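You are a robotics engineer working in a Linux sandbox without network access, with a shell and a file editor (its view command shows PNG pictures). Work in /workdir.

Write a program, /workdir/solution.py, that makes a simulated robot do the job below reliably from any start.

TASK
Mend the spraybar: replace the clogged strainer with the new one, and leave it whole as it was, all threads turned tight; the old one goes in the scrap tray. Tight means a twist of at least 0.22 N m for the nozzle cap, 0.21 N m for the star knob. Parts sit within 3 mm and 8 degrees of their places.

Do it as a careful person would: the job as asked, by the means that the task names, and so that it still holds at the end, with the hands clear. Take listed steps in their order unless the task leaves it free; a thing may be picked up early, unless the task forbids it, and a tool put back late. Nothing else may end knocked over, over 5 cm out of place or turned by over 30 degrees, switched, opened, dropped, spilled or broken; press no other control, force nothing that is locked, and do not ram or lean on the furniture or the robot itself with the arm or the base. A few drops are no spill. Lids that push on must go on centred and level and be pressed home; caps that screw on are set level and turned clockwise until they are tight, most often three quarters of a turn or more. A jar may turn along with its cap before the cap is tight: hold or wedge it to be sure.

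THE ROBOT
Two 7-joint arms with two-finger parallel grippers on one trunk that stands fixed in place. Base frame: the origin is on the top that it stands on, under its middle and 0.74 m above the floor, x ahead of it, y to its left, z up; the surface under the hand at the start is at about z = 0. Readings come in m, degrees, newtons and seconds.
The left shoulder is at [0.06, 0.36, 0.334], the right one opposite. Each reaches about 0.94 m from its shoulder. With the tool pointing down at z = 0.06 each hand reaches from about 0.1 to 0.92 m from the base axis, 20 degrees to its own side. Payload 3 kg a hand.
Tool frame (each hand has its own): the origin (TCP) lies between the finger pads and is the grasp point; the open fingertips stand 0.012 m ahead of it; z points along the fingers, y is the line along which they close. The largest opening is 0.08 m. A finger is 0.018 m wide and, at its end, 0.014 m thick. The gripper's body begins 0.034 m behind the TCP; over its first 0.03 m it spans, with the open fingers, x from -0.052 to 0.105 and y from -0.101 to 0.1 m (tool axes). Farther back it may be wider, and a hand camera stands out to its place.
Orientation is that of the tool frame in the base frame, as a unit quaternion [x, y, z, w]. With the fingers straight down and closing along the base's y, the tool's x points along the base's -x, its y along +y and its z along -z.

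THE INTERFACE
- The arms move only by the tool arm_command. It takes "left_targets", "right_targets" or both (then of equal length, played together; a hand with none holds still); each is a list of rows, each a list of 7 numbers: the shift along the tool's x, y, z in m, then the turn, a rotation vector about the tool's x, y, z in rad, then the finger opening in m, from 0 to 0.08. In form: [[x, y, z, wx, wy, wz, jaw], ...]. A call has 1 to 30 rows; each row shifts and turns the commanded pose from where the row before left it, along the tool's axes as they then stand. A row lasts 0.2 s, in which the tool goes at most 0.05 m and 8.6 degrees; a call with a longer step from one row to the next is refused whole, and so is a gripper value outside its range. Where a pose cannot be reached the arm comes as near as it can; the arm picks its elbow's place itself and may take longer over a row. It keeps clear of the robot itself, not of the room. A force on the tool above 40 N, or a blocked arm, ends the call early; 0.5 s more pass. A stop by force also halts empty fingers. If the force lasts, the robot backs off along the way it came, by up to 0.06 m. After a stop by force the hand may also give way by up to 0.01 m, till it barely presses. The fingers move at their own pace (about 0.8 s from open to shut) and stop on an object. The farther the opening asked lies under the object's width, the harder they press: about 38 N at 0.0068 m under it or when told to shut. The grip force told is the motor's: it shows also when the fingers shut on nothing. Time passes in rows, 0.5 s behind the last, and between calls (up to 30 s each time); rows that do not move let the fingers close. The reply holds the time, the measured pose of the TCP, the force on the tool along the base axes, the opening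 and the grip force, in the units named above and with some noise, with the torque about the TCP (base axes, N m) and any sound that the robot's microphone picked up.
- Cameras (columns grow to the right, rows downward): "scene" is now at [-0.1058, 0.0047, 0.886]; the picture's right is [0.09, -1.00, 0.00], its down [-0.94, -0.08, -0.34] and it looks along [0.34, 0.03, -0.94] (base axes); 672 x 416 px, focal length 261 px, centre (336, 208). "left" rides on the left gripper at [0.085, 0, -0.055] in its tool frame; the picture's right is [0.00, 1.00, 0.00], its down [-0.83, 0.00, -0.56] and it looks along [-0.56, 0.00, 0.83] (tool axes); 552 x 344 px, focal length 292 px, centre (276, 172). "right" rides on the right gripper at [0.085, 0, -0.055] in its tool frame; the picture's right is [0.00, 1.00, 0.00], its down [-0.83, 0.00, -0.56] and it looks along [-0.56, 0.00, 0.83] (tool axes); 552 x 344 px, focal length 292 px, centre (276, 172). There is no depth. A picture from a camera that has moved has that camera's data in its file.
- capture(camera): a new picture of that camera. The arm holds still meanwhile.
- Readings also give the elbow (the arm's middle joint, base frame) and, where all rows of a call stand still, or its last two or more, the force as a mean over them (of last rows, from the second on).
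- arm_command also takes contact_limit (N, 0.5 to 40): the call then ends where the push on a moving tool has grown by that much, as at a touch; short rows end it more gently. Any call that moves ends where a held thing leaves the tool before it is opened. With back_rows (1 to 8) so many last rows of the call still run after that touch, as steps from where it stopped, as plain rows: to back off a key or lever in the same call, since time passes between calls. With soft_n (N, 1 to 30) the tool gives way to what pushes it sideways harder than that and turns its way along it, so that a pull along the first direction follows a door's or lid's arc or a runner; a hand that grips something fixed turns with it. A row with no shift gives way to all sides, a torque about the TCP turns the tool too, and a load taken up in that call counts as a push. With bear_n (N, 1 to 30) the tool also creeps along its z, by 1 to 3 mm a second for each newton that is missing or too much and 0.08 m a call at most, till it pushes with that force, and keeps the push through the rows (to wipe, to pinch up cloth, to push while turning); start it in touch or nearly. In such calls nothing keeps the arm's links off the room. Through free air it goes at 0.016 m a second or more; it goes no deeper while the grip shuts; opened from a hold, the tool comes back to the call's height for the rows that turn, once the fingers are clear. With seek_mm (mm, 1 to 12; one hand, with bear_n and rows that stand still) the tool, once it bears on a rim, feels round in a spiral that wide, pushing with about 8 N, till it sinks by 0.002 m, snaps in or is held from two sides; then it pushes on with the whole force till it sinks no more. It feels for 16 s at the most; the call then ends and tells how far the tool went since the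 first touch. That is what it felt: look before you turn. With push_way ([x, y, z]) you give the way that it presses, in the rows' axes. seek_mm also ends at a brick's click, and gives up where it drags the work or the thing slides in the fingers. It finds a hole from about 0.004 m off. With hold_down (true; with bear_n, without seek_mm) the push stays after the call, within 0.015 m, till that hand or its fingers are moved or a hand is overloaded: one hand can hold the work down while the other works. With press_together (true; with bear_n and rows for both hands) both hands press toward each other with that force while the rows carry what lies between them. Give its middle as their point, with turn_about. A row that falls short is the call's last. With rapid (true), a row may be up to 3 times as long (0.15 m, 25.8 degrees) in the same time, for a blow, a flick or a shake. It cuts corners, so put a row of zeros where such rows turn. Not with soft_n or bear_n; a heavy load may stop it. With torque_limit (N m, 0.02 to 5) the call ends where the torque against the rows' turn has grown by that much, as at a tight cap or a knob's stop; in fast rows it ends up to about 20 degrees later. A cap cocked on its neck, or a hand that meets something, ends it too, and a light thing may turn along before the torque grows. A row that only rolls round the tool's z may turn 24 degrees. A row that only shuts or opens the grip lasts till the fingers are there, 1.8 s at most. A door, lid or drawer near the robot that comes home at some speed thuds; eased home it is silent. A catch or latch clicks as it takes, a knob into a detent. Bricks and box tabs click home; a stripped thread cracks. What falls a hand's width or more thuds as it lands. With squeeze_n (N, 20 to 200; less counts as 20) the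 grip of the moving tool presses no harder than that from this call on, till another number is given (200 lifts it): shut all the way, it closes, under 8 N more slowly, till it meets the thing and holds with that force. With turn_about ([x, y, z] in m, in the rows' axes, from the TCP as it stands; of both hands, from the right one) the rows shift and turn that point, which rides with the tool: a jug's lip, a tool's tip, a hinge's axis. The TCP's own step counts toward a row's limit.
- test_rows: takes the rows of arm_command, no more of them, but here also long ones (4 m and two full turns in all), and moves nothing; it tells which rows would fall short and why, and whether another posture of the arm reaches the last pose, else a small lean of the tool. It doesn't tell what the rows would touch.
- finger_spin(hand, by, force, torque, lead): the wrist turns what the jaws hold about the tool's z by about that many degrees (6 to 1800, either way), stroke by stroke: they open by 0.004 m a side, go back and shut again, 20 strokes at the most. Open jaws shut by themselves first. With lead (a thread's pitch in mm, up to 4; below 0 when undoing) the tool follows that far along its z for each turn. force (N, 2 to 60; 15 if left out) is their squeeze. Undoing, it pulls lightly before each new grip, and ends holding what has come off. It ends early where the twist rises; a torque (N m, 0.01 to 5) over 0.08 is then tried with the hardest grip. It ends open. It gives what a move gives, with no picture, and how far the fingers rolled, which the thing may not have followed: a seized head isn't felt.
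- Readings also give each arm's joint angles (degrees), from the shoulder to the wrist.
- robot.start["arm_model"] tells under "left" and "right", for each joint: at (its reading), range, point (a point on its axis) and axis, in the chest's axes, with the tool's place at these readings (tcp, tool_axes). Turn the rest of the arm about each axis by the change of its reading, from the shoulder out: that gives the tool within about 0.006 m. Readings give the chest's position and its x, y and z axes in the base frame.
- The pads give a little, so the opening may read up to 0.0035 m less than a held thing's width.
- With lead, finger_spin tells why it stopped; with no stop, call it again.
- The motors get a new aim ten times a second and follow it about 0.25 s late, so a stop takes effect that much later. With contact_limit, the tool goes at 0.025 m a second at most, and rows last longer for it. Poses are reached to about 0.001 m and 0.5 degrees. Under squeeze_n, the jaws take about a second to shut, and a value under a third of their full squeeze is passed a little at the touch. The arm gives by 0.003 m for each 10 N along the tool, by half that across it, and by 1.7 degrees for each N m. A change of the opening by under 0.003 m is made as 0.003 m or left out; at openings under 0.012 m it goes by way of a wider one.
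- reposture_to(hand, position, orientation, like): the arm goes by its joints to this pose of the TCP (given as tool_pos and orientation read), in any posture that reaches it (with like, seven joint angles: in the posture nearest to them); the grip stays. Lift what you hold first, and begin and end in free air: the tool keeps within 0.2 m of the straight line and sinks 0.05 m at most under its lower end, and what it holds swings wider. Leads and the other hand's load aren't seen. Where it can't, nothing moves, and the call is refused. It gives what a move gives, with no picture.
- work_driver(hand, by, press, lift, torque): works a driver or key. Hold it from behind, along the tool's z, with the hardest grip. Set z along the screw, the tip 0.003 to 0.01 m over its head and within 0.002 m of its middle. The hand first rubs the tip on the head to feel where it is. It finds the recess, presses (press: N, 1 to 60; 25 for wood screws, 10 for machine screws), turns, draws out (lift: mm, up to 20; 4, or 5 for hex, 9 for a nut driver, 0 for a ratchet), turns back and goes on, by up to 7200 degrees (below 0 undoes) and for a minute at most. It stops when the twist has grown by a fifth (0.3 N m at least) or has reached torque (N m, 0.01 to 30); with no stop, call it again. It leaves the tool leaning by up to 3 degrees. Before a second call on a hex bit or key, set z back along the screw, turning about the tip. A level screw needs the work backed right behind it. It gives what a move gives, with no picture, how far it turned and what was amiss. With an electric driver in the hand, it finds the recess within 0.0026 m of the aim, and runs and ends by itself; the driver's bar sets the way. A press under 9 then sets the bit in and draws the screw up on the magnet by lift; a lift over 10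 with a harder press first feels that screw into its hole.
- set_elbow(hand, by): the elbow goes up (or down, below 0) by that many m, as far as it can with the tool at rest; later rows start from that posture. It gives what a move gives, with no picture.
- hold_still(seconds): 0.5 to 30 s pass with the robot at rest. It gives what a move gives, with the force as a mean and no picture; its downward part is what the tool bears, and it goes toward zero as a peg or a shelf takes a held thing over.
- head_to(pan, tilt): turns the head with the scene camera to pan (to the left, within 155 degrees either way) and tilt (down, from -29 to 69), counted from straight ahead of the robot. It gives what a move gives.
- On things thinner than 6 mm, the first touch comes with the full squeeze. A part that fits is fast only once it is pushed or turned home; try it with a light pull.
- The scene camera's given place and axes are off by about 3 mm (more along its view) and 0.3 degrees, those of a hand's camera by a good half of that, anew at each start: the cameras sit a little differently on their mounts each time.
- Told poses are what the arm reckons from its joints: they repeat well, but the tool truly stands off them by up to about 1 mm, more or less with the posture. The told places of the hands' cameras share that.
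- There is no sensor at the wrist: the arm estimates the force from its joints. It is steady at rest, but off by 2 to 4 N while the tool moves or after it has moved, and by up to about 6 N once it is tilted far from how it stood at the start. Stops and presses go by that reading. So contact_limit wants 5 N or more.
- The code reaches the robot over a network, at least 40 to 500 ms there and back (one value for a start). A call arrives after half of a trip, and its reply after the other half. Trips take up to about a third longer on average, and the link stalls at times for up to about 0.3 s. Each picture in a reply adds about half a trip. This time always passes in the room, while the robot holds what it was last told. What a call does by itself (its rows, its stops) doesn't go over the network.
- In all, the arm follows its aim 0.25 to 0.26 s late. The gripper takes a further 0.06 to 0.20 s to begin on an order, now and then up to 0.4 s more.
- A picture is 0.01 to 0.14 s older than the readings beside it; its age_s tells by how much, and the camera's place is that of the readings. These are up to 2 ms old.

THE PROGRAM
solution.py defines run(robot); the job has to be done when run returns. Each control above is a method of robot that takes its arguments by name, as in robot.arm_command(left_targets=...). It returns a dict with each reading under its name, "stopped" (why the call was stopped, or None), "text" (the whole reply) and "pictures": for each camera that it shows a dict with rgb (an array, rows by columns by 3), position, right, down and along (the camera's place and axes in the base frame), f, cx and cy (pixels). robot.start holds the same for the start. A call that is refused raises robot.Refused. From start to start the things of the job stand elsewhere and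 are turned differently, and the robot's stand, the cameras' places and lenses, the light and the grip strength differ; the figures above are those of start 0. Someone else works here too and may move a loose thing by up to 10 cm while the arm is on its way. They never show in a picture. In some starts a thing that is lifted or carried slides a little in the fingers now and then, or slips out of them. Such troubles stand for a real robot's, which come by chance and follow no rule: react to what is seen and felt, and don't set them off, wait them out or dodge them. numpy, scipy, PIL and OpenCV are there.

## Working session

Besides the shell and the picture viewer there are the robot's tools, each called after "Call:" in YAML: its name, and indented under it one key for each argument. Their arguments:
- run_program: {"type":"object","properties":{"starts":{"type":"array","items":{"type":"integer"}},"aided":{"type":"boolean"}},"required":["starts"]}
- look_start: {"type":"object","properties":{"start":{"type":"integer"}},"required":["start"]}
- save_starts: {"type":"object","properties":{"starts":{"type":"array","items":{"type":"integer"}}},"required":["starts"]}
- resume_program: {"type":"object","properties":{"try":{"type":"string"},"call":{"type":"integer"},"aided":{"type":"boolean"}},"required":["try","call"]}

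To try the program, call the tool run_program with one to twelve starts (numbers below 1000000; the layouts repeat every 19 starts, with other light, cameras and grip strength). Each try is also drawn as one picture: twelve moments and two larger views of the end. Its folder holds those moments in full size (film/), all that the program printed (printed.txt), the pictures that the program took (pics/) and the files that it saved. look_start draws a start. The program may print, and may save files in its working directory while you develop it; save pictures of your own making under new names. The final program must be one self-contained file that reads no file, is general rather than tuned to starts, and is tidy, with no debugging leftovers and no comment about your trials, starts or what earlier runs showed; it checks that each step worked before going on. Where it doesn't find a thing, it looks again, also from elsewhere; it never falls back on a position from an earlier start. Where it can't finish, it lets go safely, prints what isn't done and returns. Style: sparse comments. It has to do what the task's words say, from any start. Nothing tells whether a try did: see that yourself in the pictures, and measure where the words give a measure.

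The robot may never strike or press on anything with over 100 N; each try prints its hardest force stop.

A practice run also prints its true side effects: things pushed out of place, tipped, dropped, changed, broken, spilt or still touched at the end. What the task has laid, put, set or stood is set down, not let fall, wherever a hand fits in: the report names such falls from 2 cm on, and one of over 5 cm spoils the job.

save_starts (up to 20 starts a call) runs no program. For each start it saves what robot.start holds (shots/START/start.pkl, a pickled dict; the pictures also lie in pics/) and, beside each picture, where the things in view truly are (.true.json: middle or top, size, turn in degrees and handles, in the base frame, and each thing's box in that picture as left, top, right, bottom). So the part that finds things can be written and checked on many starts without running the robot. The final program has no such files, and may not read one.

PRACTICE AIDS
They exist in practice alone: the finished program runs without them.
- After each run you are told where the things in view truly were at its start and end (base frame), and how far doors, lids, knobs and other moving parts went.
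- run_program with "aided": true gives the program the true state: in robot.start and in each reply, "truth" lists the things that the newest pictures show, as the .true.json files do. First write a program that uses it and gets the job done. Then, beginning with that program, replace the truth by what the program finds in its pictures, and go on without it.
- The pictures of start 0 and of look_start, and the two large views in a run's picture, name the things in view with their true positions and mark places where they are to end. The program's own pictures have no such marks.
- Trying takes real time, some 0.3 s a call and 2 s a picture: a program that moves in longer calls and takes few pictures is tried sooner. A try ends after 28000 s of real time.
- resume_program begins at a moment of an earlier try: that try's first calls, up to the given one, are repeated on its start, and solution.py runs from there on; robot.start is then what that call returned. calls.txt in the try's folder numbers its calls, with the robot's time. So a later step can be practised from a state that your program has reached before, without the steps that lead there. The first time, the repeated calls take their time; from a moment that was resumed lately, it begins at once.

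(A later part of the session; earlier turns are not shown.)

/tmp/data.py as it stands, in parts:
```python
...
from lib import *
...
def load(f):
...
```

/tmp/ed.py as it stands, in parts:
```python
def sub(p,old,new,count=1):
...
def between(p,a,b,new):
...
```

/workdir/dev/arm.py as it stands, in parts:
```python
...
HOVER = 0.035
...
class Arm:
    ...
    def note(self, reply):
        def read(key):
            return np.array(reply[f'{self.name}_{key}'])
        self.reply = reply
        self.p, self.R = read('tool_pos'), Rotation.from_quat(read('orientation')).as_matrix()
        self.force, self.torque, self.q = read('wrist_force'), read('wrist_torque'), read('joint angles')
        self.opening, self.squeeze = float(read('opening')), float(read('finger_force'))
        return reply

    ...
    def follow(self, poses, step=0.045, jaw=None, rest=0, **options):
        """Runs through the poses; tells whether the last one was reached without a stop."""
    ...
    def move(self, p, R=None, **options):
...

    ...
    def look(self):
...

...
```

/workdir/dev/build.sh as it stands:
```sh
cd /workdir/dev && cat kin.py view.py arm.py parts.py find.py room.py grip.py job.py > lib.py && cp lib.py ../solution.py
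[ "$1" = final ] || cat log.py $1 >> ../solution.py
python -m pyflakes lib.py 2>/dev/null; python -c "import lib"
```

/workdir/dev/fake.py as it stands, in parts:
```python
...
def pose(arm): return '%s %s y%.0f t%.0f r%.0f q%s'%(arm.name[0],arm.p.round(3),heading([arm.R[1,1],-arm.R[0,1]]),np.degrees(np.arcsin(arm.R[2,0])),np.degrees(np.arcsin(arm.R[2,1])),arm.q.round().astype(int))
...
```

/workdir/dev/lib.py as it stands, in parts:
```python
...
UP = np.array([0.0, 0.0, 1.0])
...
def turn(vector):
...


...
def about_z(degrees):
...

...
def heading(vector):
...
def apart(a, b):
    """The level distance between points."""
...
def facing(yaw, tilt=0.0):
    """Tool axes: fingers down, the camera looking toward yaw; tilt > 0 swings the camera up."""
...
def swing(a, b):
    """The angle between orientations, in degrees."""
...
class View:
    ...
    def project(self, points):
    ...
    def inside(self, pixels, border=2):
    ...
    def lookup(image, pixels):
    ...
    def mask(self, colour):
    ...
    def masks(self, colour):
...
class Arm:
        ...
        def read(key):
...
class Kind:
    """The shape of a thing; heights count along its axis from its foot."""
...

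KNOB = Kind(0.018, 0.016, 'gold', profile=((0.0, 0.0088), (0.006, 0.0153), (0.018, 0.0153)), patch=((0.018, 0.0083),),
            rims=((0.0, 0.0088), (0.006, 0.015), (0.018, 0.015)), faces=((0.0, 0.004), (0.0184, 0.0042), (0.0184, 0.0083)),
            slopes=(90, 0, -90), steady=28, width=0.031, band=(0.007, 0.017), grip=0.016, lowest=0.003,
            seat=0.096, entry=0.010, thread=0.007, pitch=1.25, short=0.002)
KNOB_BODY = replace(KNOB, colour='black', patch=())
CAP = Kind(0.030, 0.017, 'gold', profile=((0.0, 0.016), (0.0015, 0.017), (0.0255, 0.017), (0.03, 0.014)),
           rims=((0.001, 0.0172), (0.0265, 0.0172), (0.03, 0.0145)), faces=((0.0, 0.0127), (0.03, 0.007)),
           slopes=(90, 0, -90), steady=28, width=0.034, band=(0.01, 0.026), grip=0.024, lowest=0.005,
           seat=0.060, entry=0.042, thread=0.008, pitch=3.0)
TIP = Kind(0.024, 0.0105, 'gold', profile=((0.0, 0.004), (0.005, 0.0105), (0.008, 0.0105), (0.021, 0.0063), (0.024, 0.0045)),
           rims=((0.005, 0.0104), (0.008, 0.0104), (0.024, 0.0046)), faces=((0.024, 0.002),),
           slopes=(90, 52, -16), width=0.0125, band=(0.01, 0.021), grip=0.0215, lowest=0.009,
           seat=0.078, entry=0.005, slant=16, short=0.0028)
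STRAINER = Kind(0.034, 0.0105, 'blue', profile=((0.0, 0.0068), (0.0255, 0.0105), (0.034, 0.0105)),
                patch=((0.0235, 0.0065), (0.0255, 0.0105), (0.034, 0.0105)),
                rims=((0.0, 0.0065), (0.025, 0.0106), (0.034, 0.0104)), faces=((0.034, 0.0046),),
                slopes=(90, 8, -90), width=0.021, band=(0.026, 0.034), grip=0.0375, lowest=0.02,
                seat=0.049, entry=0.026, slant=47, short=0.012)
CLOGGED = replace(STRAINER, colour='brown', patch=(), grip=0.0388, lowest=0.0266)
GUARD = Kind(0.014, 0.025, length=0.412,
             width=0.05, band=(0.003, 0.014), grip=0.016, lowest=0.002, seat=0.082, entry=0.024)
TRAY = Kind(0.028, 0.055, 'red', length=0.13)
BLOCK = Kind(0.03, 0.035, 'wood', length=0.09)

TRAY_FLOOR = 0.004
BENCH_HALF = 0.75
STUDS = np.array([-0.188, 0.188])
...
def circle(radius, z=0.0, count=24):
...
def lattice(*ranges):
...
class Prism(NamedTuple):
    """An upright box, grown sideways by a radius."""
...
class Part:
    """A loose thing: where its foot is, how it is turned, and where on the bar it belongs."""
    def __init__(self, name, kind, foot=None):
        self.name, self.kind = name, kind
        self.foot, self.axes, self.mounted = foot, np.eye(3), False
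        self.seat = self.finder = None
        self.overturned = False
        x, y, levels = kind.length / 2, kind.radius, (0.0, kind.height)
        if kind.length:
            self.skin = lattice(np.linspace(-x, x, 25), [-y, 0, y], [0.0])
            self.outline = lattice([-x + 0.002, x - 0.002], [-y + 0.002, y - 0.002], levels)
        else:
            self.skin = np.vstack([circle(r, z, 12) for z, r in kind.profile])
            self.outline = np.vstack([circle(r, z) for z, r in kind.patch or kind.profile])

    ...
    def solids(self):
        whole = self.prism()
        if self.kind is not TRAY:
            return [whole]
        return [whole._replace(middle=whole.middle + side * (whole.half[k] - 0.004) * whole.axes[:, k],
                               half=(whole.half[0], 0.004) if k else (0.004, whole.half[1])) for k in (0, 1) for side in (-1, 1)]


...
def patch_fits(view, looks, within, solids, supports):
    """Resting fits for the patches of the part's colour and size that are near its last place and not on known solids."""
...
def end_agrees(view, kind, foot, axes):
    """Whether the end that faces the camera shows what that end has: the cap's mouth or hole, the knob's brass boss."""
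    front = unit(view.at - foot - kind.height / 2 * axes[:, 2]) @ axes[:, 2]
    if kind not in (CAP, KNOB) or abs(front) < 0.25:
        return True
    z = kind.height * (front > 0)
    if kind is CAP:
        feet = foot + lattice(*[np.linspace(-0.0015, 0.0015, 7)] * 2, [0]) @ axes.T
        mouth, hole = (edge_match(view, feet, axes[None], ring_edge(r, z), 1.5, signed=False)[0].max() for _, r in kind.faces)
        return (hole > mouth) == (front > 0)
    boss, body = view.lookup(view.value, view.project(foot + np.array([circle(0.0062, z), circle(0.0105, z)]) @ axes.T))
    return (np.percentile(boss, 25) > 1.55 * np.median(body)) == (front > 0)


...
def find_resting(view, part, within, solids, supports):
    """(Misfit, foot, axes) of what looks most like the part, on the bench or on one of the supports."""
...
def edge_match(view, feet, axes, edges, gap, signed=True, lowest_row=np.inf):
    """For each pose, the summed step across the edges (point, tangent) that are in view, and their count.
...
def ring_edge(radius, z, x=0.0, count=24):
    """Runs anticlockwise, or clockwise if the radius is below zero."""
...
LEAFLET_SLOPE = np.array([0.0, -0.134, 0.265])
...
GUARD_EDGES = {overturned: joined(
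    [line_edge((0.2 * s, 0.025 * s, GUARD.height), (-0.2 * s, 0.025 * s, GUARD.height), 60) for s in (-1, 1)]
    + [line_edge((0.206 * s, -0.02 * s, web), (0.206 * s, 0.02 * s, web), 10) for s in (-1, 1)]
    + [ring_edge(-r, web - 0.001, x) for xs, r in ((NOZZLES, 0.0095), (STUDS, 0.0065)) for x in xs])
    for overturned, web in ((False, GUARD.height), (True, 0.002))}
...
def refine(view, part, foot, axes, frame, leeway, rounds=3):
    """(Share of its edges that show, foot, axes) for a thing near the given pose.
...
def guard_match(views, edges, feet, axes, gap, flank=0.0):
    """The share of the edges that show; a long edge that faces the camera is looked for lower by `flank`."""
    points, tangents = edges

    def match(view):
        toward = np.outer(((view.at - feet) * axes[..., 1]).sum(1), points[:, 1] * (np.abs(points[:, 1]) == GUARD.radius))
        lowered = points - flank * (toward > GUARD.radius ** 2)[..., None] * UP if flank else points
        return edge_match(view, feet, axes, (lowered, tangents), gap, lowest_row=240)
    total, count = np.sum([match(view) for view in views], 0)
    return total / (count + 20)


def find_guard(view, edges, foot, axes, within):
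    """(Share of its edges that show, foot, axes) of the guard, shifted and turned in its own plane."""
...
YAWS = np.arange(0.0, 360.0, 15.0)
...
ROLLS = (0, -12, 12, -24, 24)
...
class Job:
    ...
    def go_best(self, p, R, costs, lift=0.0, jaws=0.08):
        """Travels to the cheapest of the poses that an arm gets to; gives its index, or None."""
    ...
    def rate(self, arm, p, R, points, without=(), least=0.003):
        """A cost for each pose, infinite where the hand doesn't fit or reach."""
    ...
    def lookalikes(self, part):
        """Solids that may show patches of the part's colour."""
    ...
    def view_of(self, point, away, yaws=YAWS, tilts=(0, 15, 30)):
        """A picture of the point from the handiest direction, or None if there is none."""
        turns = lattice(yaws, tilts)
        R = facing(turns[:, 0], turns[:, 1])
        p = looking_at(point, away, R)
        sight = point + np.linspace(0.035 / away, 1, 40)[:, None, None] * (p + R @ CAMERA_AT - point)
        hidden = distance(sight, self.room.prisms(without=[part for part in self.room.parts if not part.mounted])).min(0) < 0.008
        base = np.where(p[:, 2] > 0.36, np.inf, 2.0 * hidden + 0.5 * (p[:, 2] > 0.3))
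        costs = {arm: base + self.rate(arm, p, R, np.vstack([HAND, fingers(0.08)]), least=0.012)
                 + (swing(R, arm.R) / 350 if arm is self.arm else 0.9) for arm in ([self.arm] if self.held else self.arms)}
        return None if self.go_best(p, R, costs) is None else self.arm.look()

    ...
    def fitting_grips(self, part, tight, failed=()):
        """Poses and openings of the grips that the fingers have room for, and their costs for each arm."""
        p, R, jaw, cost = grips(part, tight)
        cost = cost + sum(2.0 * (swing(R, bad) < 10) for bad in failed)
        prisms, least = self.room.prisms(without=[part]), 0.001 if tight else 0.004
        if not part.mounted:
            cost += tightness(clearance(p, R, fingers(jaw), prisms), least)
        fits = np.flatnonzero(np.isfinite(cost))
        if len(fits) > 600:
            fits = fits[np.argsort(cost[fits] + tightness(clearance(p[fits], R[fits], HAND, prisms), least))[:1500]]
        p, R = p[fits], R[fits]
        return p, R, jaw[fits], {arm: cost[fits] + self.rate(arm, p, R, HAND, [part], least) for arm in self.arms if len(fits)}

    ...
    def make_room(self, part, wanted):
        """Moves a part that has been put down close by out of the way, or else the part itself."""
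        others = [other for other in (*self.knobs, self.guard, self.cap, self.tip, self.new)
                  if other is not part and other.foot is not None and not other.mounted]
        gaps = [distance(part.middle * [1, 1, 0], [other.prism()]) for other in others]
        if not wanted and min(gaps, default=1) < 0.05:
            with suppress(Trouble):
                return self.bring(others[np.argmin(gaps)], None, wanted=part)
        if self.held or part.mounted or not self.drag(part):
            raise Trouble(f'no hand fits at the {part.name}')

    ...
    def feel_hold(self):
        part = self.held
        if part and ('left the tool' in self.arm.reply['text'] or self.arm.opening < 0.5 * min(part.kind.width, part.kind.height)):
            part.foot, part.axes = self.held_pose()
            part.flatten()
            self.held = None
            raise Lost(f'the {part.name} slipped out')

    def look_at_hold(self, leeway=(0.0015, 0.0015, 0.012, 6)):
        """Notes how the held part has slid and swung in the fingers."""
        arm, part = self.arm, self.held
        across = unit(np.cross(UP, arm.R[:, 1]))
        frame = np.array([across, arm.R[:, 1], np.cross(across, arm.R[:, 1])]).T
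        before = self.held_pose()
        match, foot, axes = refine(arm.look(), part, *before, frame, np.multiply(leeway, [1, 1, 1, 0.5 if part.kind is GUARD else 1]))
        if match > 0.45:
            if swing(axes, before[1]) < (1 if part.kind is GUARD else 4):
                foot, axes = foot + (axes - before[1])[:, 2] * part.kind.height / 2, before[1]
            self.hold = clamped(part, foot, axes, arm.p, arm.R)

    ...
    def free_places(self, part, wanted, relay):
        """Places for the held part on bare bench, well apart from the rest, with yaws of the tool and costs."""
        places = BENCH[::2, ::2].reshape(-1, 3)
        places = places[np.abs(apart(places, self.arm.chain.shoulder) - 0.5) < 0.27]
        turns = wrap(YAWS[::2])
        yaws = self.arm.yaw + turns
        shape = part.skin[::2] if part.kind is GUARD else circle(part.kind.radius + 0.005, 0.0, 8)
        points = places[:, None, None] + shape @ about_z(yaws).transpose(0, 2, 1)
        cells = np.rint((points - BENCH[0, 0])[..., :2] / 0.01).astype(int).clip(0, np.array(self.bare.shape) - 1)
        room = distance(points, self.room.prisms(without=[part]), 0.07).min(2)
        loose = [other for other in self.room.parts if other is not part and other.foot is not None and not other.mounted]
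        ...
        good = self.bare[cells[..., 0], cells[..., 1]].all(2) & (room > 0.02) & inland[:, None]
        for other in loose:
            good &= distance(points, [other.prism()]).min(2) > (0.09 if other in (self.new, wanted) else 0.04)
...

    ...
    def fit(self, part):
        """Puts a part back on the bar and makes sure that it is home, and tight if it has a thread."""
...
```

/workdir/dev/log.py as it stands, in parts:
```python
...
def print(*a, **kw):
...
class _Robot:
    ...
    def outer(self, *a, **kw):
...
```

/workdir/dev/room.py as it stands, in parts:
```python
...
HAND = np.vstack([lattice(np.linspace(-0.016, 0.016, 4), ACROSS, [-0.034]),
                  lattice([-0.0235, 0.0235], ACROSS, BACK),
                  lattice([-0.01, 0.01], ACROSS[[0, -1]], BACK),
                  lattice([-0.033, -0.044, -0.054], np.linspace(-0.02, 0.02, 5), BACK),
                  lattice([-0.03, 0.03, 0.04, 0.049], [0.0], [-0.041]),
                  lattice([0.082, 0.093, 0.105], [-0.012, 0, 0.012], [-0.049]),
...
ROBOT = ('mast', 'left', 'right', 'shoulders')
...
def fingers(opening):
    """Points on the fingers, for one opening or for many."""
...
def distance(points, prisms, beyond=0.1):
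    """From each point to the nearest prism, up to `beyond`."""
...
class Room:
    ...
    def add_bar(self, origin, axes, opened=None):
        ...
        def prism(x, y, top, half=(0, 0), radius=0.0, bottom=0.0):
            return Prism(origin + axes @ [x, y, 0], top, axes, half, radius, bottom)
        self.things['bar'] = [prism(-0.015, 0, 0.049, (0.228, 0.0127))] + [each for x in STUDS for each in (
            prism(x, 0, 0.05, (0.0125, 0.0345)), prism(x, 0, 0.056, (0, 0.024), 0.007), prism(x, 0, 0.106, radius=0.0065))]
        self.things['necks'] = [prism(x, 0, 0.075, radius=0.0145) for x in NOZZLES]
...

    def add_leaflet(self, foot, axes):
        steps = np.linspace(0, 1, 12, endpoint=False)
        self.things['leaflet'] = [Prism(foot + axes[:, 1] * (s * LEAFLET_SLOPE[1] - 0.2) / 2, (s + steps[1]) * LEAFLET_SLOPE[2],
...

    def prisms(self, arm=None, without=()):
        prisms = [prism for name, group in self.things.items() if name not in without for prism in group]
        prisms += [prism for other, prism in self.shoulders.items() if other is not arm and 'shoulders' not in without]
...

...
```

```bash
cd /workdir && export OMP_NUM_THREADS=1 && python - <<'E'
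exec(open('/tmp/data.py').read())
from PIL import Image
ims=[]
for f in sorted(glob.glob('runs/038_start21*/s*_take.pkl')):
    r,s,v=load(f); q=s['parts']['tip']
    if q[0] is None or q[2] or apart(q[0],s['p'])>.01: continue
    px=v.project(q[0]+.014*UP); h=42
    ims.append(cv2.resize(cv2.getRectSubPix(np.ascontiguousarray(list(r['pictures'].values())[0]['rgb']),(2*h,2*h),tuple(map(float,px))),(250,250),interpolation=cv2.INTER_CUBIC))
Image.fromarray(np.hstack(ims[:5])).save('/tmp/a.png')
E
awk '{print length}' dev/lib.py | sort -n | uniq -c | tail -28 | awk '{printf "%s:%s ",$2,$1}'; awk 'length>120' dev/lib.py | wc -l; python -m pyflakes dev/lib.py
```

```text
109:7 110:1 111:8 112:6 113:2 114:7 115:1 116:4 117:4 118:5 119:5 120:6 121:2 122:6 123:6 124:2 125:5 126:2 127:4 128:2 129:3 130:2 131:3 133:1 134:2 135:2 136:1 137:1 44
python3.13: No module named pyflakes
```

View /tmp/a.png

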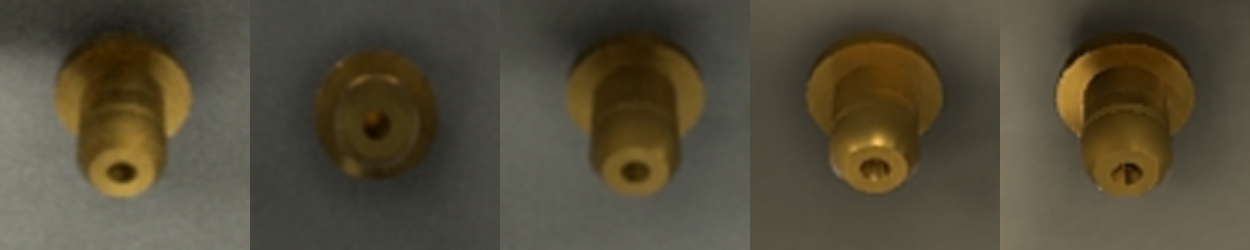

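```bash
cd /workdir/dev && cat > /tmp/unused.py <<'E'
import ast,collections,re
src=open('/workdir/dev/lib.py').read(); t=ast.parse(src)
loads=collections.Counter()
for n in ast.walk(t):
    if isinstance(n,ast.Name) and isinstance(n.ctx,ast.Load): loads[n.id]+=1
    if isinstance(n,ast.Attribute) and isinstance(n.ctx,ast.Load): loads[n.attr]+=1
defs=set()
for n in ast.walk(t):
    if isinstance(n,(ast.FunctionDef,ast.ClassDef)): defs.add(n.name)
    if isinstance(n,ast.Name) and isinstance(n.ctx,ast.Store): defs.add(n.id)
    if isinstance(n,ast.Attribute) and isinstance(n.ctx,ast.Store): defs.add(n.attr)
    if isinstance(n,ast.alias): defs.add(n.asname or n.name)
print('unused:',[d for d in defs if not loads[d]])
for f in ast.walk(t):
    if isinstance(f,ast.FunctionDef):
        L={n.id for n in ast.walk(f) if isinstance(n,ast.Name) and isinstance(n.ctx,ast.Load)}
        S={n.id for n in ast.walk(f) if isinstance(n,ast.Name) and isinstance(n.ctx,ast.Store)}|{a.arg for a in f.args.args}
        u=S-L-{'_','self'}
        if u: print(f.name,u)
E
python /tmp/unused.py; for f in kin view arm parts find room grip job; do awk -v f=$f 'length>120{print f":"NR": "$0}' $f.py; done
```

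```text
unused: ['force', 'torque', '__init__', '_']
view:78:         closed = (cv2.morphologyEx(np.uint8(mask & window), cv2.MORPH_CLOSE, np.ones((3, 3), np.uint8)) for mask in self.masks(colour))
view:80:                 for outline in cv2.findContours(mask, cv2.RETR_EXTERNAL, cv2.CHAIN_APPROX_NONE)[0] if cv2.contourArea(outline) >= least]
arm:90:         return self.follow([(self.told[0] + HOVER / 2 * (self.back + k * UP), self.told[1]) for k in (0, 1)], step=0.012)
parts:29:             rims=((0.0, 0.0088), (0.006, 0.015), (0.018, 0.015)), faces=((0.0, 0.004), (0.0184, 0.0042), (0.0184, 0.0083)),
parts:37: TIP = Kind(0.024, 0.0105, 'gold', profile=((0.0, 0.004), (0.005, 0.0105), (0.008, 0.0105), (0.021, 0.0063), (0.024, 0.0045)),
parts:127:                                half=(whole.half[0], 0.004) if k else (0.004, whole.half[1])) for k in (0, 1) for side in (-1, 1)]
find:40:     """Resting fits for the patches of the part's colour and size that are near its last place and not on known solids."""
find:61:         mouth, hole = (edge_match(view, feet, axes[None], ring_edge(r, z), 1.5, signed=False)[0].max() for _, r in kind.faces)
find:70:     return view.lookup(np.float32(view.mask(part.kind.colour)), pixels)[view.inside(pixels)].sum() > 0.35 * view.inside(pixels).sum()
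find:87:         fits = [(misfit + 0.6 - 1.2 * refine(view, part, foot, axes, np.eye(3), [0.001, 0.001, 0.001, 0], 2)[0], foot, axes)
find:132:     pixels, ahead = (view.project(feet[:, None] + e @ axes.transpose(0, 2, 1)) for e in (edges[0], edges[0] + 0.001 * edges[1]))
find:148:         grid = best + lattice(*[np.arange(-n, n + 1) for n in (np.minimum(reach, 2) if level else reach)]) * steps / 2 ** level
find:228:         toward = np.outer(((view.at - feet) * axes[..., 1]).sum(1), points[:, 1] * (np.abs(points[:, 1]) == GUARD.radius))
find:248:     """The same for a guard that may rest on other things; the first picture shows it as if it lay flat at the given pose."""
room:17: DETOURS = np.array([[0.1, 0, 0], [0, -0.1, 0], [0, 0.1, 0], [-0.1, 0, 0], [0.1, -0.15, 0], [0.1, 0.15, 0], [0.22, 0, 0]])
room:55:     return np.concatenate([distance(p[k, None] + points[k] @ R[k].transpose(0, 2, 1), prisms, 0.025).min(1) for k in chunks])
room:75:             prism(x, 0, 0.05, (0.0125, 0.0345)), prism(x, 0, 0.056, (0, 0.024), 0.007), prism(x, 0, 0.106, radius=0.0065))]
room:85:         self.things['leaflet'] = [Prism(foot + axes[:, 1] * (s * LEAFLET_SLOPE[1] - 0.2) / 2, (s + steps[1]) * LEAFLET_SLOPE[2],
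room:91:         return prisms + [prism for part in self.parts if part.foot is not None and part not in without for prism in part.solids()]
room:98:         return ((distance(links, self.prisms(arm, without)).min(0) > 0.062) & (distance(plate, self.prisms(arm, ROBOT)).min(0) > 0.08)
grip:36:         options = lattice([0, 180], [0], [0], *((np.linspace(-0.15, 0.15, 61), (0.008, 0.012)) if tight else ([0], [0.008])))
grip:78:     yaw, tilt, roll, jaw, side = lattice(np.arange(0, 360, 5), (0, -12, 12, -24, 24, 40), ROLLS, (0, 0.025, 0.05, 0.08), (-1, 1)).T
job:107:             arm.follow([(np.r_[(arm.p - 0.03 * out)[:2], z], arm.R), (np.r_[(hub + 0.37 * out)[:2], 0.34], arm.R)], jaw=0.08)
job:146:         ends = [Prism(self.bar + side * (BENCH_HALF + 2) * self.bar_axes[:, 0], 0.04, self.bar_axes, (2, 4)) for side in (-1, 1)]
job:158:             misfit, foot, axes = min((find_resting(view, part, within, self.lookalikes(part), supports) for view in views),
job:183:         match, foot, axes = find_guard(view, GUARD_EDGES[False], point * [1, 1, 0], about_z(heading(guard.axes[:, 0])), 0.2)
job:204:         hidden = distance(sight, self.room.prisms(without=[part for part in self.room.parts if not part.mounted])).min(0) < 0.008
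job:207:                  + (swing(R, arm.R) / 350 if arm is self.arm else 0.9) for arm in ([self.arm] if self.held else self.arms)}
job:218:                 view = self.view_of(part.seat + part.kind.height * UP, 0.17, YAWS[count * 4:count * 4 + 12] if count else YAWS)
job:259:         """Poses of the tool, and their costs, that put a part so held down at the places; each way of resting in turn."""
job:301:         return p, R, jaw[fits], {arm: cost[fits] + self.rate(arm, p, R, HAND, [part], least) for arm in self.arms if len(fits)}
job:304:         """Goes over the part; gives the pose and opening for a grip, whether it is tight, and whether it will do for the goal."""
job:382:         gaps = distance(skin + np.linspace(0.1, 1, 10)[:, None, None, None] * moves[:, None], self.room.prisms(without=[part]))
job:398:                 arm.follow([(arm.p - 0.0015 * UP + share * move, R[k]) for share in (0, 1)], step=0.005, contact_limit=20)
job:418:         if part and ('left the tool' in self.arm.reply['text'] or self.arm.opening < 0.5 * min(part.kind.width, part.kind.height)):
job:430:         match, foot, axes = refine(arm.look(), part, *before, frame, np.multiply(leeway, [1, 1, 1, 0.5 if part.kind is GUARD else 1]))
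job:449:         if arrived and taker.move(p + 0.05 * axes[:, 2], R[taker], step=0.02, jaw=0.075) and taker.move(p, step=0.004, contact_limit=10):
job:507:         loose = [other for other in self.room.parts if other is not part and other.foot is not None and not other.mounted]
job:518:             regrips = [self.rate(arm, places + part.kind.grip * UP, facing(yaws), HAND, [part], 0.006) + 0.5 * (arm is not part.finder)
job:524:         """Puts the held part down on the bench, away from the wanted one; on a relay to a goal, where a better grip can be had."""
job:566:         """Lowers the held part into its place on the bar, feeling for the way in if it catches; tells whether it is in."""
job:571:         k = self.go_best(p, R, {arm: cost + 0.3 * np.abs(R[:, :, 0] @ self.bar_axes[:, 0]) + swing(R, arm.R) / 1000}, lift)
job:616:         """Brings the handiest arm, fingers down and open, over the part's seat, turned so that the wrist has room to roll."""
job:646:         """Turns a part up (-1) or down (1) its thread, keeping the hand on its axis; tells whether it came to the end."""
```

```bash
cd /workdir && export OMP_NUM_THREADS=1 && cp -r dev /tmp/dev_before_tidy && python - <<'E'
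exec(open('/tmp/ed.py').read())
between('view.py',"        closed = (cv2.morphologyEx",">= least]","""        kernel = np.ones((3, 3), np.uint8)
        closed = [cv2.morphologyEx(np.uint8(mask & window), cv2.MORPH_CLOSE, kernel) for mask in self.masks(colour)]
        outlines = [each for mask in closed for each in cv2.findContours(mask, cv2.RETR_EXTERNAL, cv2.CHAIN_APPROX_NONE)[0]]
        return [outline[:, 0].astype(float) for outline in outlines if cv2.contourArea(outline) """)
sub('view.py',"""        outlines = [each for mask in closed for each in cv2.findContours(mask, cv2.RETR_EXTERNAL, cv2.CHAIN_APPROX_NONE)[0]]
""","""        outlines = [outline for mask in closed
                    for outline in cv2.findContours(mask, cv2.RETR_EXTERNAL, cv2.CHAIN_APPROX_NONE)[0]]
""")
sub('arm.py',"""        return self.follow([(self.told[0] + HOVER / 2 * (self.back + k * UP), self.told[1]) for k in (0, 1)], step=0.012)""",
"""        p, R = self.told
        return self.follow([(p + HOVER / 2 * (self.back + k * UP), R) for k in (0, 1)], step=0.012)""")
sub('arm.py',"""        self.force, self.torque, self.q = read('wrist_force'), read('wrist_torque'), read('joint angles')
""","""        self.q = read('joint angles')
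""")
between('parts.py',"KNOB = Kind(","GUARD = Kind(",'''KNOB = Kind(0.018, 0.016, 'gold',
            profile=((0.0, 0.0088), (0.006, 0.0153), (0.018, 0.0153)), patch=((0.018, 0.0083),),
            rims=((0.0, 0.0088), (0.006, 0.015), (0.018, 0.015)),
            faces=((0.0, 0.004), (0.0184, 0.0042), (0.0184, 0.0083)),
            slopes=(90, 0, -90), steady=28, width=0.031, band=(0.007, 0.017), grip=0.016, lowest=0.003,
            seat=0.096, entry=0.010, thread=0.007, pitch=1.25, short=0.002)
KNOB_BODY = replace(KNOB, colour='black', patch=())
CAP = Kind(0.030, 0.017, 'gold',
           profile=((0.0, 0.016), (0.0015, 0.017), (0.0255, 0.017), (0.03, 0.014)),
           rims=((0.001, 0.0172), (0.0265, 0.0172), (0.03, 0.0145)), faces=((0.0, 0.0127), (0.03, 0.007)),
           slopes=(90, 0, -90), steady=28, width=0.034, band=(0.01, 0.026), grip=0.024, lowest=0.005,
           seat=0.060, entry=0.042, thread=0.008, pitch=3.0)
TIP = Kind(0.024, 0.0105, 'gold',
           profile=((0.0, 0.004), (0.005, 0.0105), (0.008, 0.0105), (0.021, 0.0063), (0.024, 0.0045)),
           rims=((0.005, 0.0104), (0.008, 0.0104), (0.024, 0.0046)), faces=((0.024, 0.002),),
           slopes=(90, 52, -16), width=0.0125, band=(0.01, 0.021), grip=0.0215, lowest=0.009,
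           seat=0.078, entry=0.005, slant=16, short=0.0028)
STRAINER = Kind(0.034, 0.0105, 'blue',
                profile=((0.0, 0.0068), (0.0255, 0.0105), (0.034, 0.0105)),
                patch=((0.0235, 0.0065), (0.0255, 0.0105), (0.034, 0.0105)),
                rims=((0.0, 0.0065), (0.025, 0.0106), (0.034, 0.0104)), faces=((0.034, 0.0046),),
                slopes=(90, 8, -90), width=0.021, band=(0.026, 0.034), grip=0.0375, lowest=0.02,
                seat=0.049, entry=0.026, slant=47, short=0.012)
CLOGGED = replace(STRAINER, colour='brown', patch=(), grip=0.0388, lowest=0.0266)
''')
sub('parts.py',"""        return [whole._replace(middle=whole.middle + side * (whole.half[k] - 0.004) * whole.axes[:, k],
                               half=(whole.half[0], 0.004) if k else (0.004, whole.half[1])) for k in (0, 1) for side in (-1, 1)]""",
"""        walls = (0.004, whole.half[1]), (whole.half[0], 0.004)
        return [whole._replace(middle=whole.middle + side * (whole.half[k] - 0.004) * whole.axes[:, k], half=walls[k])
                for k in (0, 1) for side in (-1, 1)]""")
sub('find.py','''"""Resting fits for the patches of the part's colour and size that are near its last place and not on known solids."""''','''"""Resting fits for patches of the part's colour and size, near its last place and not on known solids."""''')
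sub('find.py',"""        mouth, hole = (edge_match(view, feet, axes[None], ring_edge(r, z), 1.5, signed=False)[0].max() for _, r in kind.faces)""",
"""        mouth, hole = (edge_match(view, feet, axes[None], ring_edge(radius, z), 1.5, signed=False)[0].max()
                       for _, radius in kind.faces)""")
sub('find.py',"""    boss, body = view.lookup(view.value, view.project(foot + np.array([circle(0.0062, z), circle(0.0105, z)]) @ axes.T))
""","""    rings = np.array([circle(0.0062, z), circle(0.0105, z)])
    boss, body = view.lookup(view.value, view.project(foot + rings @ axes.T))
""")
sub('find.py',"""    return view.lookup(np.float32(view.mask(part.kind.colour)), pixels)[view.inside(pixels)].sum() > 0.35 * view.inside(pixels).sum()""",
"""    seen = view.inside(pixels)
    return view.lookup(np.float32(view.mask(part.kind.colour)), pixels)[seen].sum() > 0.35 * seen.sum()""")
sub('find.py',"""        fits = [(misfit + 0.6 - 1.2 * refine(view, part, foot, axes, np.eye(3), [0.001, 0.001, 0.001, 0], 2)[0], foot, axes)
                for misfit, foot, axes in fits]""","""        matches = [refine(view, part, *fit[1:], np.eye(3), [0.001, 0.001, 0.001, 0], 2)[0] for fit in fits]
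        fits = [(fit[0] + 0.6 - 1.2 * match, *fit[1:]) for fit, match in zip(fits, matches)]""")
sub('find.py',"""    pixels, ahead = (view.project(feet[:, None] + e @ axes.transpose(0, 2, 1)) for e in (edges[0], edges[0] + 0.001 * edges[1]))""",
"""    pixels, ahead = (view.project(feet[:, None] + (edges[0] + along * edges[1]) @ axes.transpose(0, 2, 1))
                     for along in (0.0, 0.001))""")
sub('find.py',"""        grid = best + lattice(*[np.arange(-n, n + 1) for n in (np.minimum(reach, 2) if level else reach)]) * steps / 2 ** level
""","""        counts = np.minimum(reach, 2) if level else reach
        grid = best + lattice(*[np.arange(-n, n + 1) for n in counts]) * steps / 2 ** level
""")
sub('find.py',"""    points, tangents = edges

    def match(view):
        toward = np.outer(((view.at - feet) * axes[..., 1]).sum(1), points[:, 1] * (np.abs(points[:, 1]) == GUARD.radius))""",
"""    points, tangents = edges
    sides = points[:, 1] * (np.abs(points[:, 1]) == GUARD.radius)

    def match(view):
        toward = np.outer(((view.at - feet) * axes[..., 1]).sum(1), sides)""")
sub('find.py','''"""The same for a guard that may rest on other things; the first picture shows it as if it lay flat at the given pose."""''','''"""The same for a guard that may rest on other things; in the first picture it seems to lie at the given pose."""''')
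sub('room.py',"""DETOURS = np.array([[0.1, 0, 0], [0, -0.1, 0], [0, 0.1, 0], [-0.1, 0, 0], [0.1, -0.15, 0], [0.1, 0.15, 0], [0.22, 0, 0]])""",
"""DETOURS = np.array([[0.1, 0, 0], [0, -0.1, 0], [0, 0.1, 0], [-0.1, 0, 0],
                    [0.1, -0.15, 0], [0.1, 0.15, 0], [0.22, 0, 0]])""")
sub('room.py',"""    return np.concatenate([distance(p[k, None] + points[k] @ R[k].transpose(0, 2, 1), prisms, 0.025).min(1) for k in chunks])""",
"""    placed = (p[k, None] + points[k] @ R[k].transpose(0, 2, 1) for k in chunks)
    return np.concatenate([distance(chunk, prisms, 0.025).min(1) for chunk in placed])""")
sub('room.py',"""        self.things['bar'] = [prism(-0.015, 0, 0.049, (0.228, 0.0127))] + [each for x in STUDS for each in (
            prism(x, 0, 0.05, (0.0125, 0.0345)), prism(x, 0, 0.056, (0, 0.024), 0.007), prism(x, 0, 0.106, radius=0.0065))]""",
"""        clamp = (0.05, (0.0125, 0.0345), 0.0), (0.056, (0, 0.024), 0.007), (0.106, (0, 0), 0.0065)
        self.things['bar'] = [prism(-0.015, 0, 0.049, (0.228, 0.0127))]
        self.things['bar'] += [prism(x, 0, *shape) for x in STUDS for shape in clamp]""")
between('room.py',"        steps = np.linspace(0, 1, 12, endpoint=False)","\n    def prisms","""        _, back, height = LEAFLET_SLOPE
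        self.things['leaflet'] = [Prism(foot + axes[:, 1] * (back * step / 12 - 0.2) / 2, height * (step + 1) / 12,
                                        axes, (0.213, (0.2 + back * step / 12) / 2)) for step in range(12)]
""")
sub('room.py',"""        return prisms + [prism for part in self.parts if part.foot is not None and part not in without for prism in part.solids()]""",
"""        parts = [part for part in self.parts if part.foot is not None and part not in without]
        return prisms + [prism for part in parts for prism in part.solids()]

    def loose(self, but):
        return [part for part in self.parts if part is not but and part.foot is not None and not part.mounted]""")
sub('room.py',"""        return ((distance(links, self.prisms(arm, without)).min(0) > 0.062) & (distance(plate, self.prisms(arm, ROBOT)).min(0) > 0.08)
""","""        return ((distance(links, self.prisms(arm, without)).min(0) > 0.062)
                & (distance(plate, self.prisms(arm, ROBOT)).min(0) > 0.08)
""")
sub('grip.py',"""    if kind.length:
        options = lattice([0, 180], [0], [0], *((np.linspace(-0.15, 0.15, 61), (0.008, 0.012)) if tight else ([0], [0.008])))
""","""    if kind.length:
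        offsets, depths = (np.linspace(-0.15, 0.15, 61), (0.008, 0.012)) if tight else ([0], [0.008])
        options = lattice([0, 180], [0], [0], offsets, depths)
""")
sub('grip.py',"""    yaw, tilt, roll, jaw, side = lattice(np.arange(0, 360, 5), (0, -12, 12, -24, 24, 40), ROLLS, (0, 0.025, 0.05, 0.08), (-1, 1)).T
""","""    options = lattice(np.arange(0, 360, 5), (0, -12, 12, -24, 24, 40), ROLLS, (0, 0.025, 0.05, 0.08), (-1, 1))
    yaw, tilt, roll, jaw, side = options.T
""")
J='job.py'
sub(J,"""            arm.follow([(np.r_[(arm.p - 0.03 * out)[:2], z], arm.R), (np.r_[(hub + 0.37 * out)[:2], 0.34], arm.R)], jaw=0.08)""",
"""            drawn_in = np.r_[(arm.p - 0.03 * out)[:2], z], np.r_[(hub + 0.37 * out)[:2], 0.34]
            arm.follow([(p, arm.R) for p in drawn_in], jaw=0.08)""")
sub(J,"""        ends = [Prism(self.bar + side * (BENCH_HALF + 2) * self.bar_axes[:, 0], 0.04, self.bar_axes, (2, 4)) for side in (-1, 1)]""",
"""        ends = [Prism(self.bar + side * (BENCH_HALF + 2) * self.bar_axes[:, 0], 0.04, self.bar_axes, (2, 4))
                for side in (-1, 1)]""")
sub(J,"""            misfit, foot, axes = min((find_resting(view, part, within, self.lookalikes(part), supports) for view in views),
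                                     key=lambda found: found[0])""","""            fits = [find_resting(view, part, within, self.lookalikes(part), supports) for view in views]
            misfit, foot, axes = min(fits, key=lambda fit: fit[0])""")
sub(J,"""        match, foot, axes = find_guard(view, GUARD_EDGES[False], point * [1, 1, 0], about_z(heading(guard.axes[:, 0])), 0.2)""",
"""        flat = about_z(heading(guard.axes[:, 0]))
        match, foot, axes = find_guard(view, GUARD_EDGES[False], point * [1, 1, 0], flat, 0.2)""")
sub(J,"""        hidden = distance(sight, self.room.prisms(without=[part for part in self.room.parts if not part.mounted])).min(0) < 0.008""",
"""        hidden = distance(sight, self.room.prisms(without=self.room.loose())).min(0) < 0.008""")
sub('room.py',"def loose(self, but):","def loose(self, but=None):")
sub(J,"""        costs = {arm: base + self.rate(arm, p, R, np.vstack([HAND, fingers(0.08)]), least=0.012)
                 + (swing(R, arm.R) / 350 if arm is self.arm else 0.9) for arm in ([self.arm] if self.held else self.arms)}""",
"""        costs = {arm: base + self.rate(arm, p, R, np.vstack([HAND, fingers(0.08)]), least=0.012)
                 + (swing(R, arm.R) / 350 if arm is self.arm else 0.9)
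                 for arm in ([self.arm] if self.held else self.arms)}""")
sub(J,"""                view = self.view_of(part.seat + part.kind.height * UP, 0.17, YAWS[count * 4:count * 4 + 12] if count else YAWS)""",
"""                view = self.view_of(part.seat + part.kind.height * UP, 0.17, YAWS[12:] if count else YAWS)""")
sub(J,'''"""Poses of the tool, and their costs, that put a part so held down at the places; each way of resting in turn."""''','''"""Poses of the tool, with costs, that put a part so held down at the places; each way of resting in turn."""''')
sub(J,"""        p, R = p[fits], R[fits]
        return p, R, jaw[fits], {arm: cost[fits] + self.rate(arm, p, R, HAND, [part], least) for arm in self.arms if len(fits)}""",
"""        p, R, jaw, cost = p[fits], R[fits], jaw[fits], cost[fits]
        return p, R, jaw, {arm: cost + self.rate(arm, p, R, HAND, [part], least) for arm in self.arms if len(fits)}""")
sub(J,'''"""Goes over the part; gives the pose and opening for a grip, whether it is tight, and whether it will do for the goal."""''','''"""Goes over the part; gives a grip's pose and opening, whether it is tight and whether it suits the goal."""''')
sub(J,"""        gaps = distance(skin + np.linspace(0.1, 1, 10)[:, None, None, None] * moves[:, None], self.room.prisms(without=[part]))""",
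"""        swept = skin + np.linspace(0.1, 1, 10)[:, None, None, None] * moves[:, None]
        gaps = distance(swept, self.room.prisms(without=[part]))""")
sub(J,"""                arm.follow([(arm.p - 0.0015 * UP + share * move, R[k]) for share in (0, 1)], step=0.005, contact_limit=20)""",
"""                pressed = arm.p - 0.0015 * UP
                arm.follow([(pressed, R[k]), (pressed + move, R[k])], step=0.005, contact_limit=20)""")
sub(J,"""        part = self.held
        if part and ('left the tool' in self.arm.reply['text'] or self.arm.opening < 0.5 * min(part.kind.width, part.kind.height)):""",
"""        arm, part = self.arm, self.held
        if part and ('left the tool' in arm.reply['text'] or arm.opening < min(part.kind.width, part.kind.height) / 2):""")
sub(J,"""        match, foot, axes = refine(arm.look(), part, *before, frame, np.multiply(leeway, [1, 1, 1, 0.5 if part.kind is GUARD else 1]))""",
"""        leeway = np.multiply(leeway, [1, 1, 1, 0.5 if part.kind is GUARD else 1])
        match, foot, axes = refine(arm.look(), part, *before, frame, leeway)""")
sub(J,"""        if arrived and taker.move(p + 0.05 * axes[:, 2], R[taker], step=0.02, jaw=0.075) and taker.move(p, step=0.004, contact_limit=10):""",
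"""        if (arrived and taker.move(p + 0.05 * axes[:, 2], R[taker], step=0.02, jaw=0.075)
                and taker.move(p, step=0.004, contact_limit=10)):""")
sub(J,"""        loose = [other for other in self.room.parts if other is not part and other.foot is not None and not other.mounted]
""","")
sub(J,"        for other in loose:","        for other in self.room.loose(but=part):")
sub(J,"""        others = [other for other in (*self.knobs, self.guard, self.cap, self.tip, self.new)
                  if other is not part and other.foot is not None and not other.mounted]""","""        others = [other for other in self.room.loose(but=part) if other not in (self.old, self.tray, self.block)]""")
sub(J,"""            regrips = [self.rate(arm, places + part.kind.grip * UP, facing(yaws), HAND, [part], 0.006) + 0.5 * (arm is not part.finder)
                       for arm in self.arms]""","""            regrips = [self.rate(arm, places + part.kind.grip * UP, facing(yaws), HAND, [part], 0.006)
                       + 0.5 * (arm is not part.finder) for arm in self.arms]""")
sub(J,'''"""Puts the held part down on the bench, away from the wanted one; on a relay to a goal, where a better grip can be had."""''','''"""Puts the held part on the bench, away from the wanted one; on a relay, where a better grip can be had."""''')
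sub(J,'''"""Lowers the held part into its place on the bar, feeling for the way in if it catches; tells whether it is in."""''','''"""Lowers the held part into its place, feeling for the way in if it catches; tells whether it is in."""''')
sub(J,"""        k = self.go_best(p, R, {arm: cost + 0.3 * np.abs(R[:, :, 0] @ self.bar_axes[:, 0]) + swing(R, arm.R) / 1000}, lift)""",
"""        cost = cost + 0.3 * np.abs(R[:, :, 0] @ self.bar_axes[:, 0]) + swing(R, arm.R) / 1000
        k = self.go_best(p, R, {arm: cost}, lift)""")
sub(J,'''"""Brings the handiest arm, fingers down and open, over the part's seat, turned so that the wrist has room to roll."""''','''"""Brings the handiest arm over the part's seat, fingers down, turned so that the wrist has room to roll."""''')
sub(J,'''"""Turns a part up (-1) or down (1) its thread, keeping the hand on its axis; tells whether it came to the end."""''','''"""Turns a part up (-1) or down (1) its thread, the hand on its axis; tells whether it came to the end."""''')
E
sh dev/build.sh; awk 'length>120' dev/lib.py; python /tmp/unused.py; cd dev; (python fake.py 1 0 1 2 3 4 5 6 7 8 9 > /tmp/dA.txt 2>&1 &  python fake.py 1 10 11 12 13 14 15 16 17 18 > /tmp/dB.txt 2>&1; wait); cat /tmp/dA.txt /tmp/dB.txt > /tmp/dry1.txt; diff <(sed 's/cpu [0-9]*//' /tmp/dry0.txt) <(sed 's/cpu [0-9]*//' /tmp/dry1.txt) | cut -c1-120 | head -20; cd ..; python /tmp/cap3.py; python /tmp/reg.py | tail -20 | cut -c1-150
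```

```text
unused: ['__init__', '_']
10c10
<    take new strainer r [0.267 0.466 0.037] y75 t-21 r-0 q[78 75 -4 47  4 37  0]
---
>    take new strainer r [0.267 0.466 0.037] y75 t-21 r0 q[78 75 -4 47  4 37  0]
68,69c68,69
<    take new strainer r [0.32  0.28  0.032] y30 t0 r-0 q[ 80  50 -14  91  17  41  28]
<    put  new strainer r [0.21  0.045 0.081] y0 t0 r-0 q[ 97  13 -24 150  16  19  58]
---
>    take new strainer r [0.32  0.28  0.031] y30 t0 r0 q[ 80  50 -14  91  17  41  28]
>    put  new strainer r [0.21  0.045 0.08 ] y0 t0 r-0 q[ 97  13 -24 150  16  19  58]
miss runs/032_start17/s321_view_of.pkl 0 0.29 [396.  84.] inf False
miss runs/032_start17/s549_view_of.pkl 180 0.28 [211. 160.] inf False
Counter({(0, np.False_, 'ok'): 82, (180, np.False_, 'ok'): 61, (0, np.True_, 'ok'): 26, (90, np.False_, 'ok'): 18, (180, np.True_, 'ok'): 13, (0, np.True_, 'miss'): 1, (180, np.True_, 'miss'): 1}) [0.04 0.3  0.89]
miss runs/025_start12/s190_take.pkl right knob 1.57 [0.272, -0.214, 0.015] 90
wrong runs/026_start100/s260_set_down.pkl clogged strainer -0.08 [2.53 3.16 4.  ] 0 0
miss runs/026_start100/s463_take.pkl left knob 1.49 [0.352, 0.367, 0.009] 0
wrong runs/026_start101/s238_set_down.pkl clogged strainer 0.21 [-2.44 -1.58  4.  ] 0 0
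wrong runs/026_start104/s245_set_down.pkl clogged strainer -0.18 [-1.13  1.92  4.  ] 0 0
wrong runs/026_start105/s247_set_down.pkl clogged strainer -0.14 [-0.53  2.77  4.  ] 0 0
wrong runs/026_start106/s245_set_down.pkl clogged strainer -0.07 [-1.13  1.7   4.  ] 0 0
wrong runs/026_start108/s242_set_down.pkl clogged strainer 0.01 [3.49 1.36 4.  ] 0 0
wrong runs/026_start109/s237_set_down.pkl clogged strainer 0.1 [4.23 1.2  4.  ] 0 0
wrong runs/026_start110/s246_set_down.pkl clogged strainer 0.12 [-2.64 -2.07  4.  ] 0 0
wrong runs/026_start111/s264_set_down.pkl clogged strainer -0.02 [ 3.58 -2.6   4.  ] 0 0
wrong runs/026_start112/s252_set_down.pkl clogged strainer 0.05 [-3.12 -2.01  4.  ] 0 0
wrong runs/026_start97/s247_set_down.pkl clogged strainer 0.02 [-2.89 -1.79  4.  ] 0 0
wrong runs/026_start98/s249_set_down.pkl clogged strainer -0.11 [1.55 1.35 4.  ] 0 0
right knob 31 [-0.11  0.23  0.87  0.9   1.56  1.94]
left knob 36 [0.05 0.21 0.24 0.67 1.29 1.63]
cap 32 [-0.02  0.08  0.13  0.63  1.27  1.82]
tip 44 [-0.01  0.21  0.66  0.73  1.53  1.87]
new strainer 27 [0.07 0.28 0.44 0.71 1.62 2.02]
clogged strainer 2 [0.26 0.35 0.37 0.82 1.07 1.14]
```

```bash
cd /workdir && export OMP_NUM_THREADS=1 && python - <<'E'
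exec(open('/tmp/data.py').read())
from PIL import Image
r,s,v=load('runs/026_start100/s463_take.pkl'); Image.fromarray(list(r['pictures'].values())[0]['rgb']).resize((1104,688)).save('/tmp/a.png')
P=Part('k',KNOB); P.foot,P.axes=s['parts']['left knob'][:2]; print(P.foot,s['p'])
for K in (KNOB,KNOB_BODY):
    for m,f,a in sorted(patch_fits(v,Part('k',K,P.foot),.1,[],[]),key=lambda x:x[0])[:4]: print(K.colour,round(m,2),f*1e3,a[:,2],end_agrees(v,KNOB,f,a),refine(v,P,f,a,np.eye(3),[.001,.001,.001,0],2)[0])
E
```

```text
[0.32 0.3  0.  ] [0.32 0.3  0.05]
black 1.17 [366.46 233.84  15.3 ] [0.04 1.   0.  ] False 0.4855711574184422
black 1.17 [366.46 233.84  15.3 ] [0.04 1.   0.  ] False 0.4857207869724122
black 1.21 [366.2  234.19  15.3 ] [-0.03  1.    0.  ] False 0.49624113814877147
black 1.21 [366.21 234.19  15.3 ] [-0.03  1.    0.  ] False 0.4962682302844539
```

View /tmp/a.png

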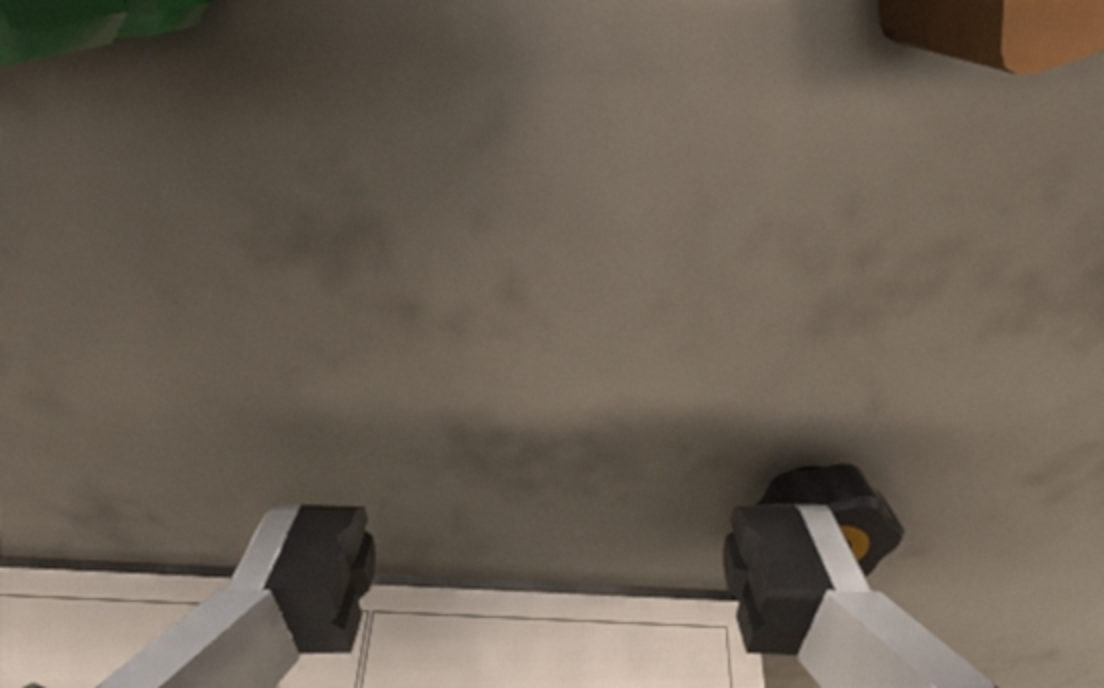

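```bash
cd /workdir && sh dev/build.sh && tail -3 solution.py && cat /tmp/odd.sh && cat /tmp/sum.py
```

```text
    try: _run(_Robot(robot))
    except Exception as e: traceback.print_exc(file=_LOG); print('CRASH', repr(e))
    _log('cpu %.0f s' % (time.process_time() - t))
for r in "$@"; do echo "=== $r"; grep -a "!\|False\|None\|PRINT\|FAILED\|TIGHT\|relay\|lowered\|TROUBLE\|DROPPED\|Error" runs/$r/log.txt | grep -v "spot new strainer False\|short by -\?[0-4]\.[0-9]$" | sed 's/  */ /g; s/\[ /[/g; s/ \]/]/g; s/the commanded pose.*//' | uniq -f2 -c | sed 's/^ *1 //' | cut -c1-170; done
import sys,re
for run in sys.argv[1:]:
    print('==',run); L=open(f'/workdir/runs/{run}/log.txt',errors='ignore').read().split('== STEP')[1:]
    calls=re.findall(r'\[(\d+) +\d+\] == STEP',open(f'/workdir/runs/{run}/log.txt',errors='ignore').read())
    for c,s in zip(calls,L):
        k=s.split('\n')[0]; n=lambda w:len(re.findall(w,s))
        d=re.search(r'DROPPED [a-z ]+\[(.*)\]',s); first=re.search(r'DROPPED.*?spot [a-z ]+ True (\[.*?)\n',s,re.S)
        print(c,k[:26].ljust(26),'hov',n('hover'),'miss',n('False'),'drag',n('DRAG'),'seatF',n('SEAT FAILED'),'stop',n('passed its limit'),
              '|',re.sub(' +',' ',first.group(1))[:62] if first else '','|',' '.join(re.findall(r'(?:TROUBLE|Stopped:) ([a-z ]*)',s)))
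```

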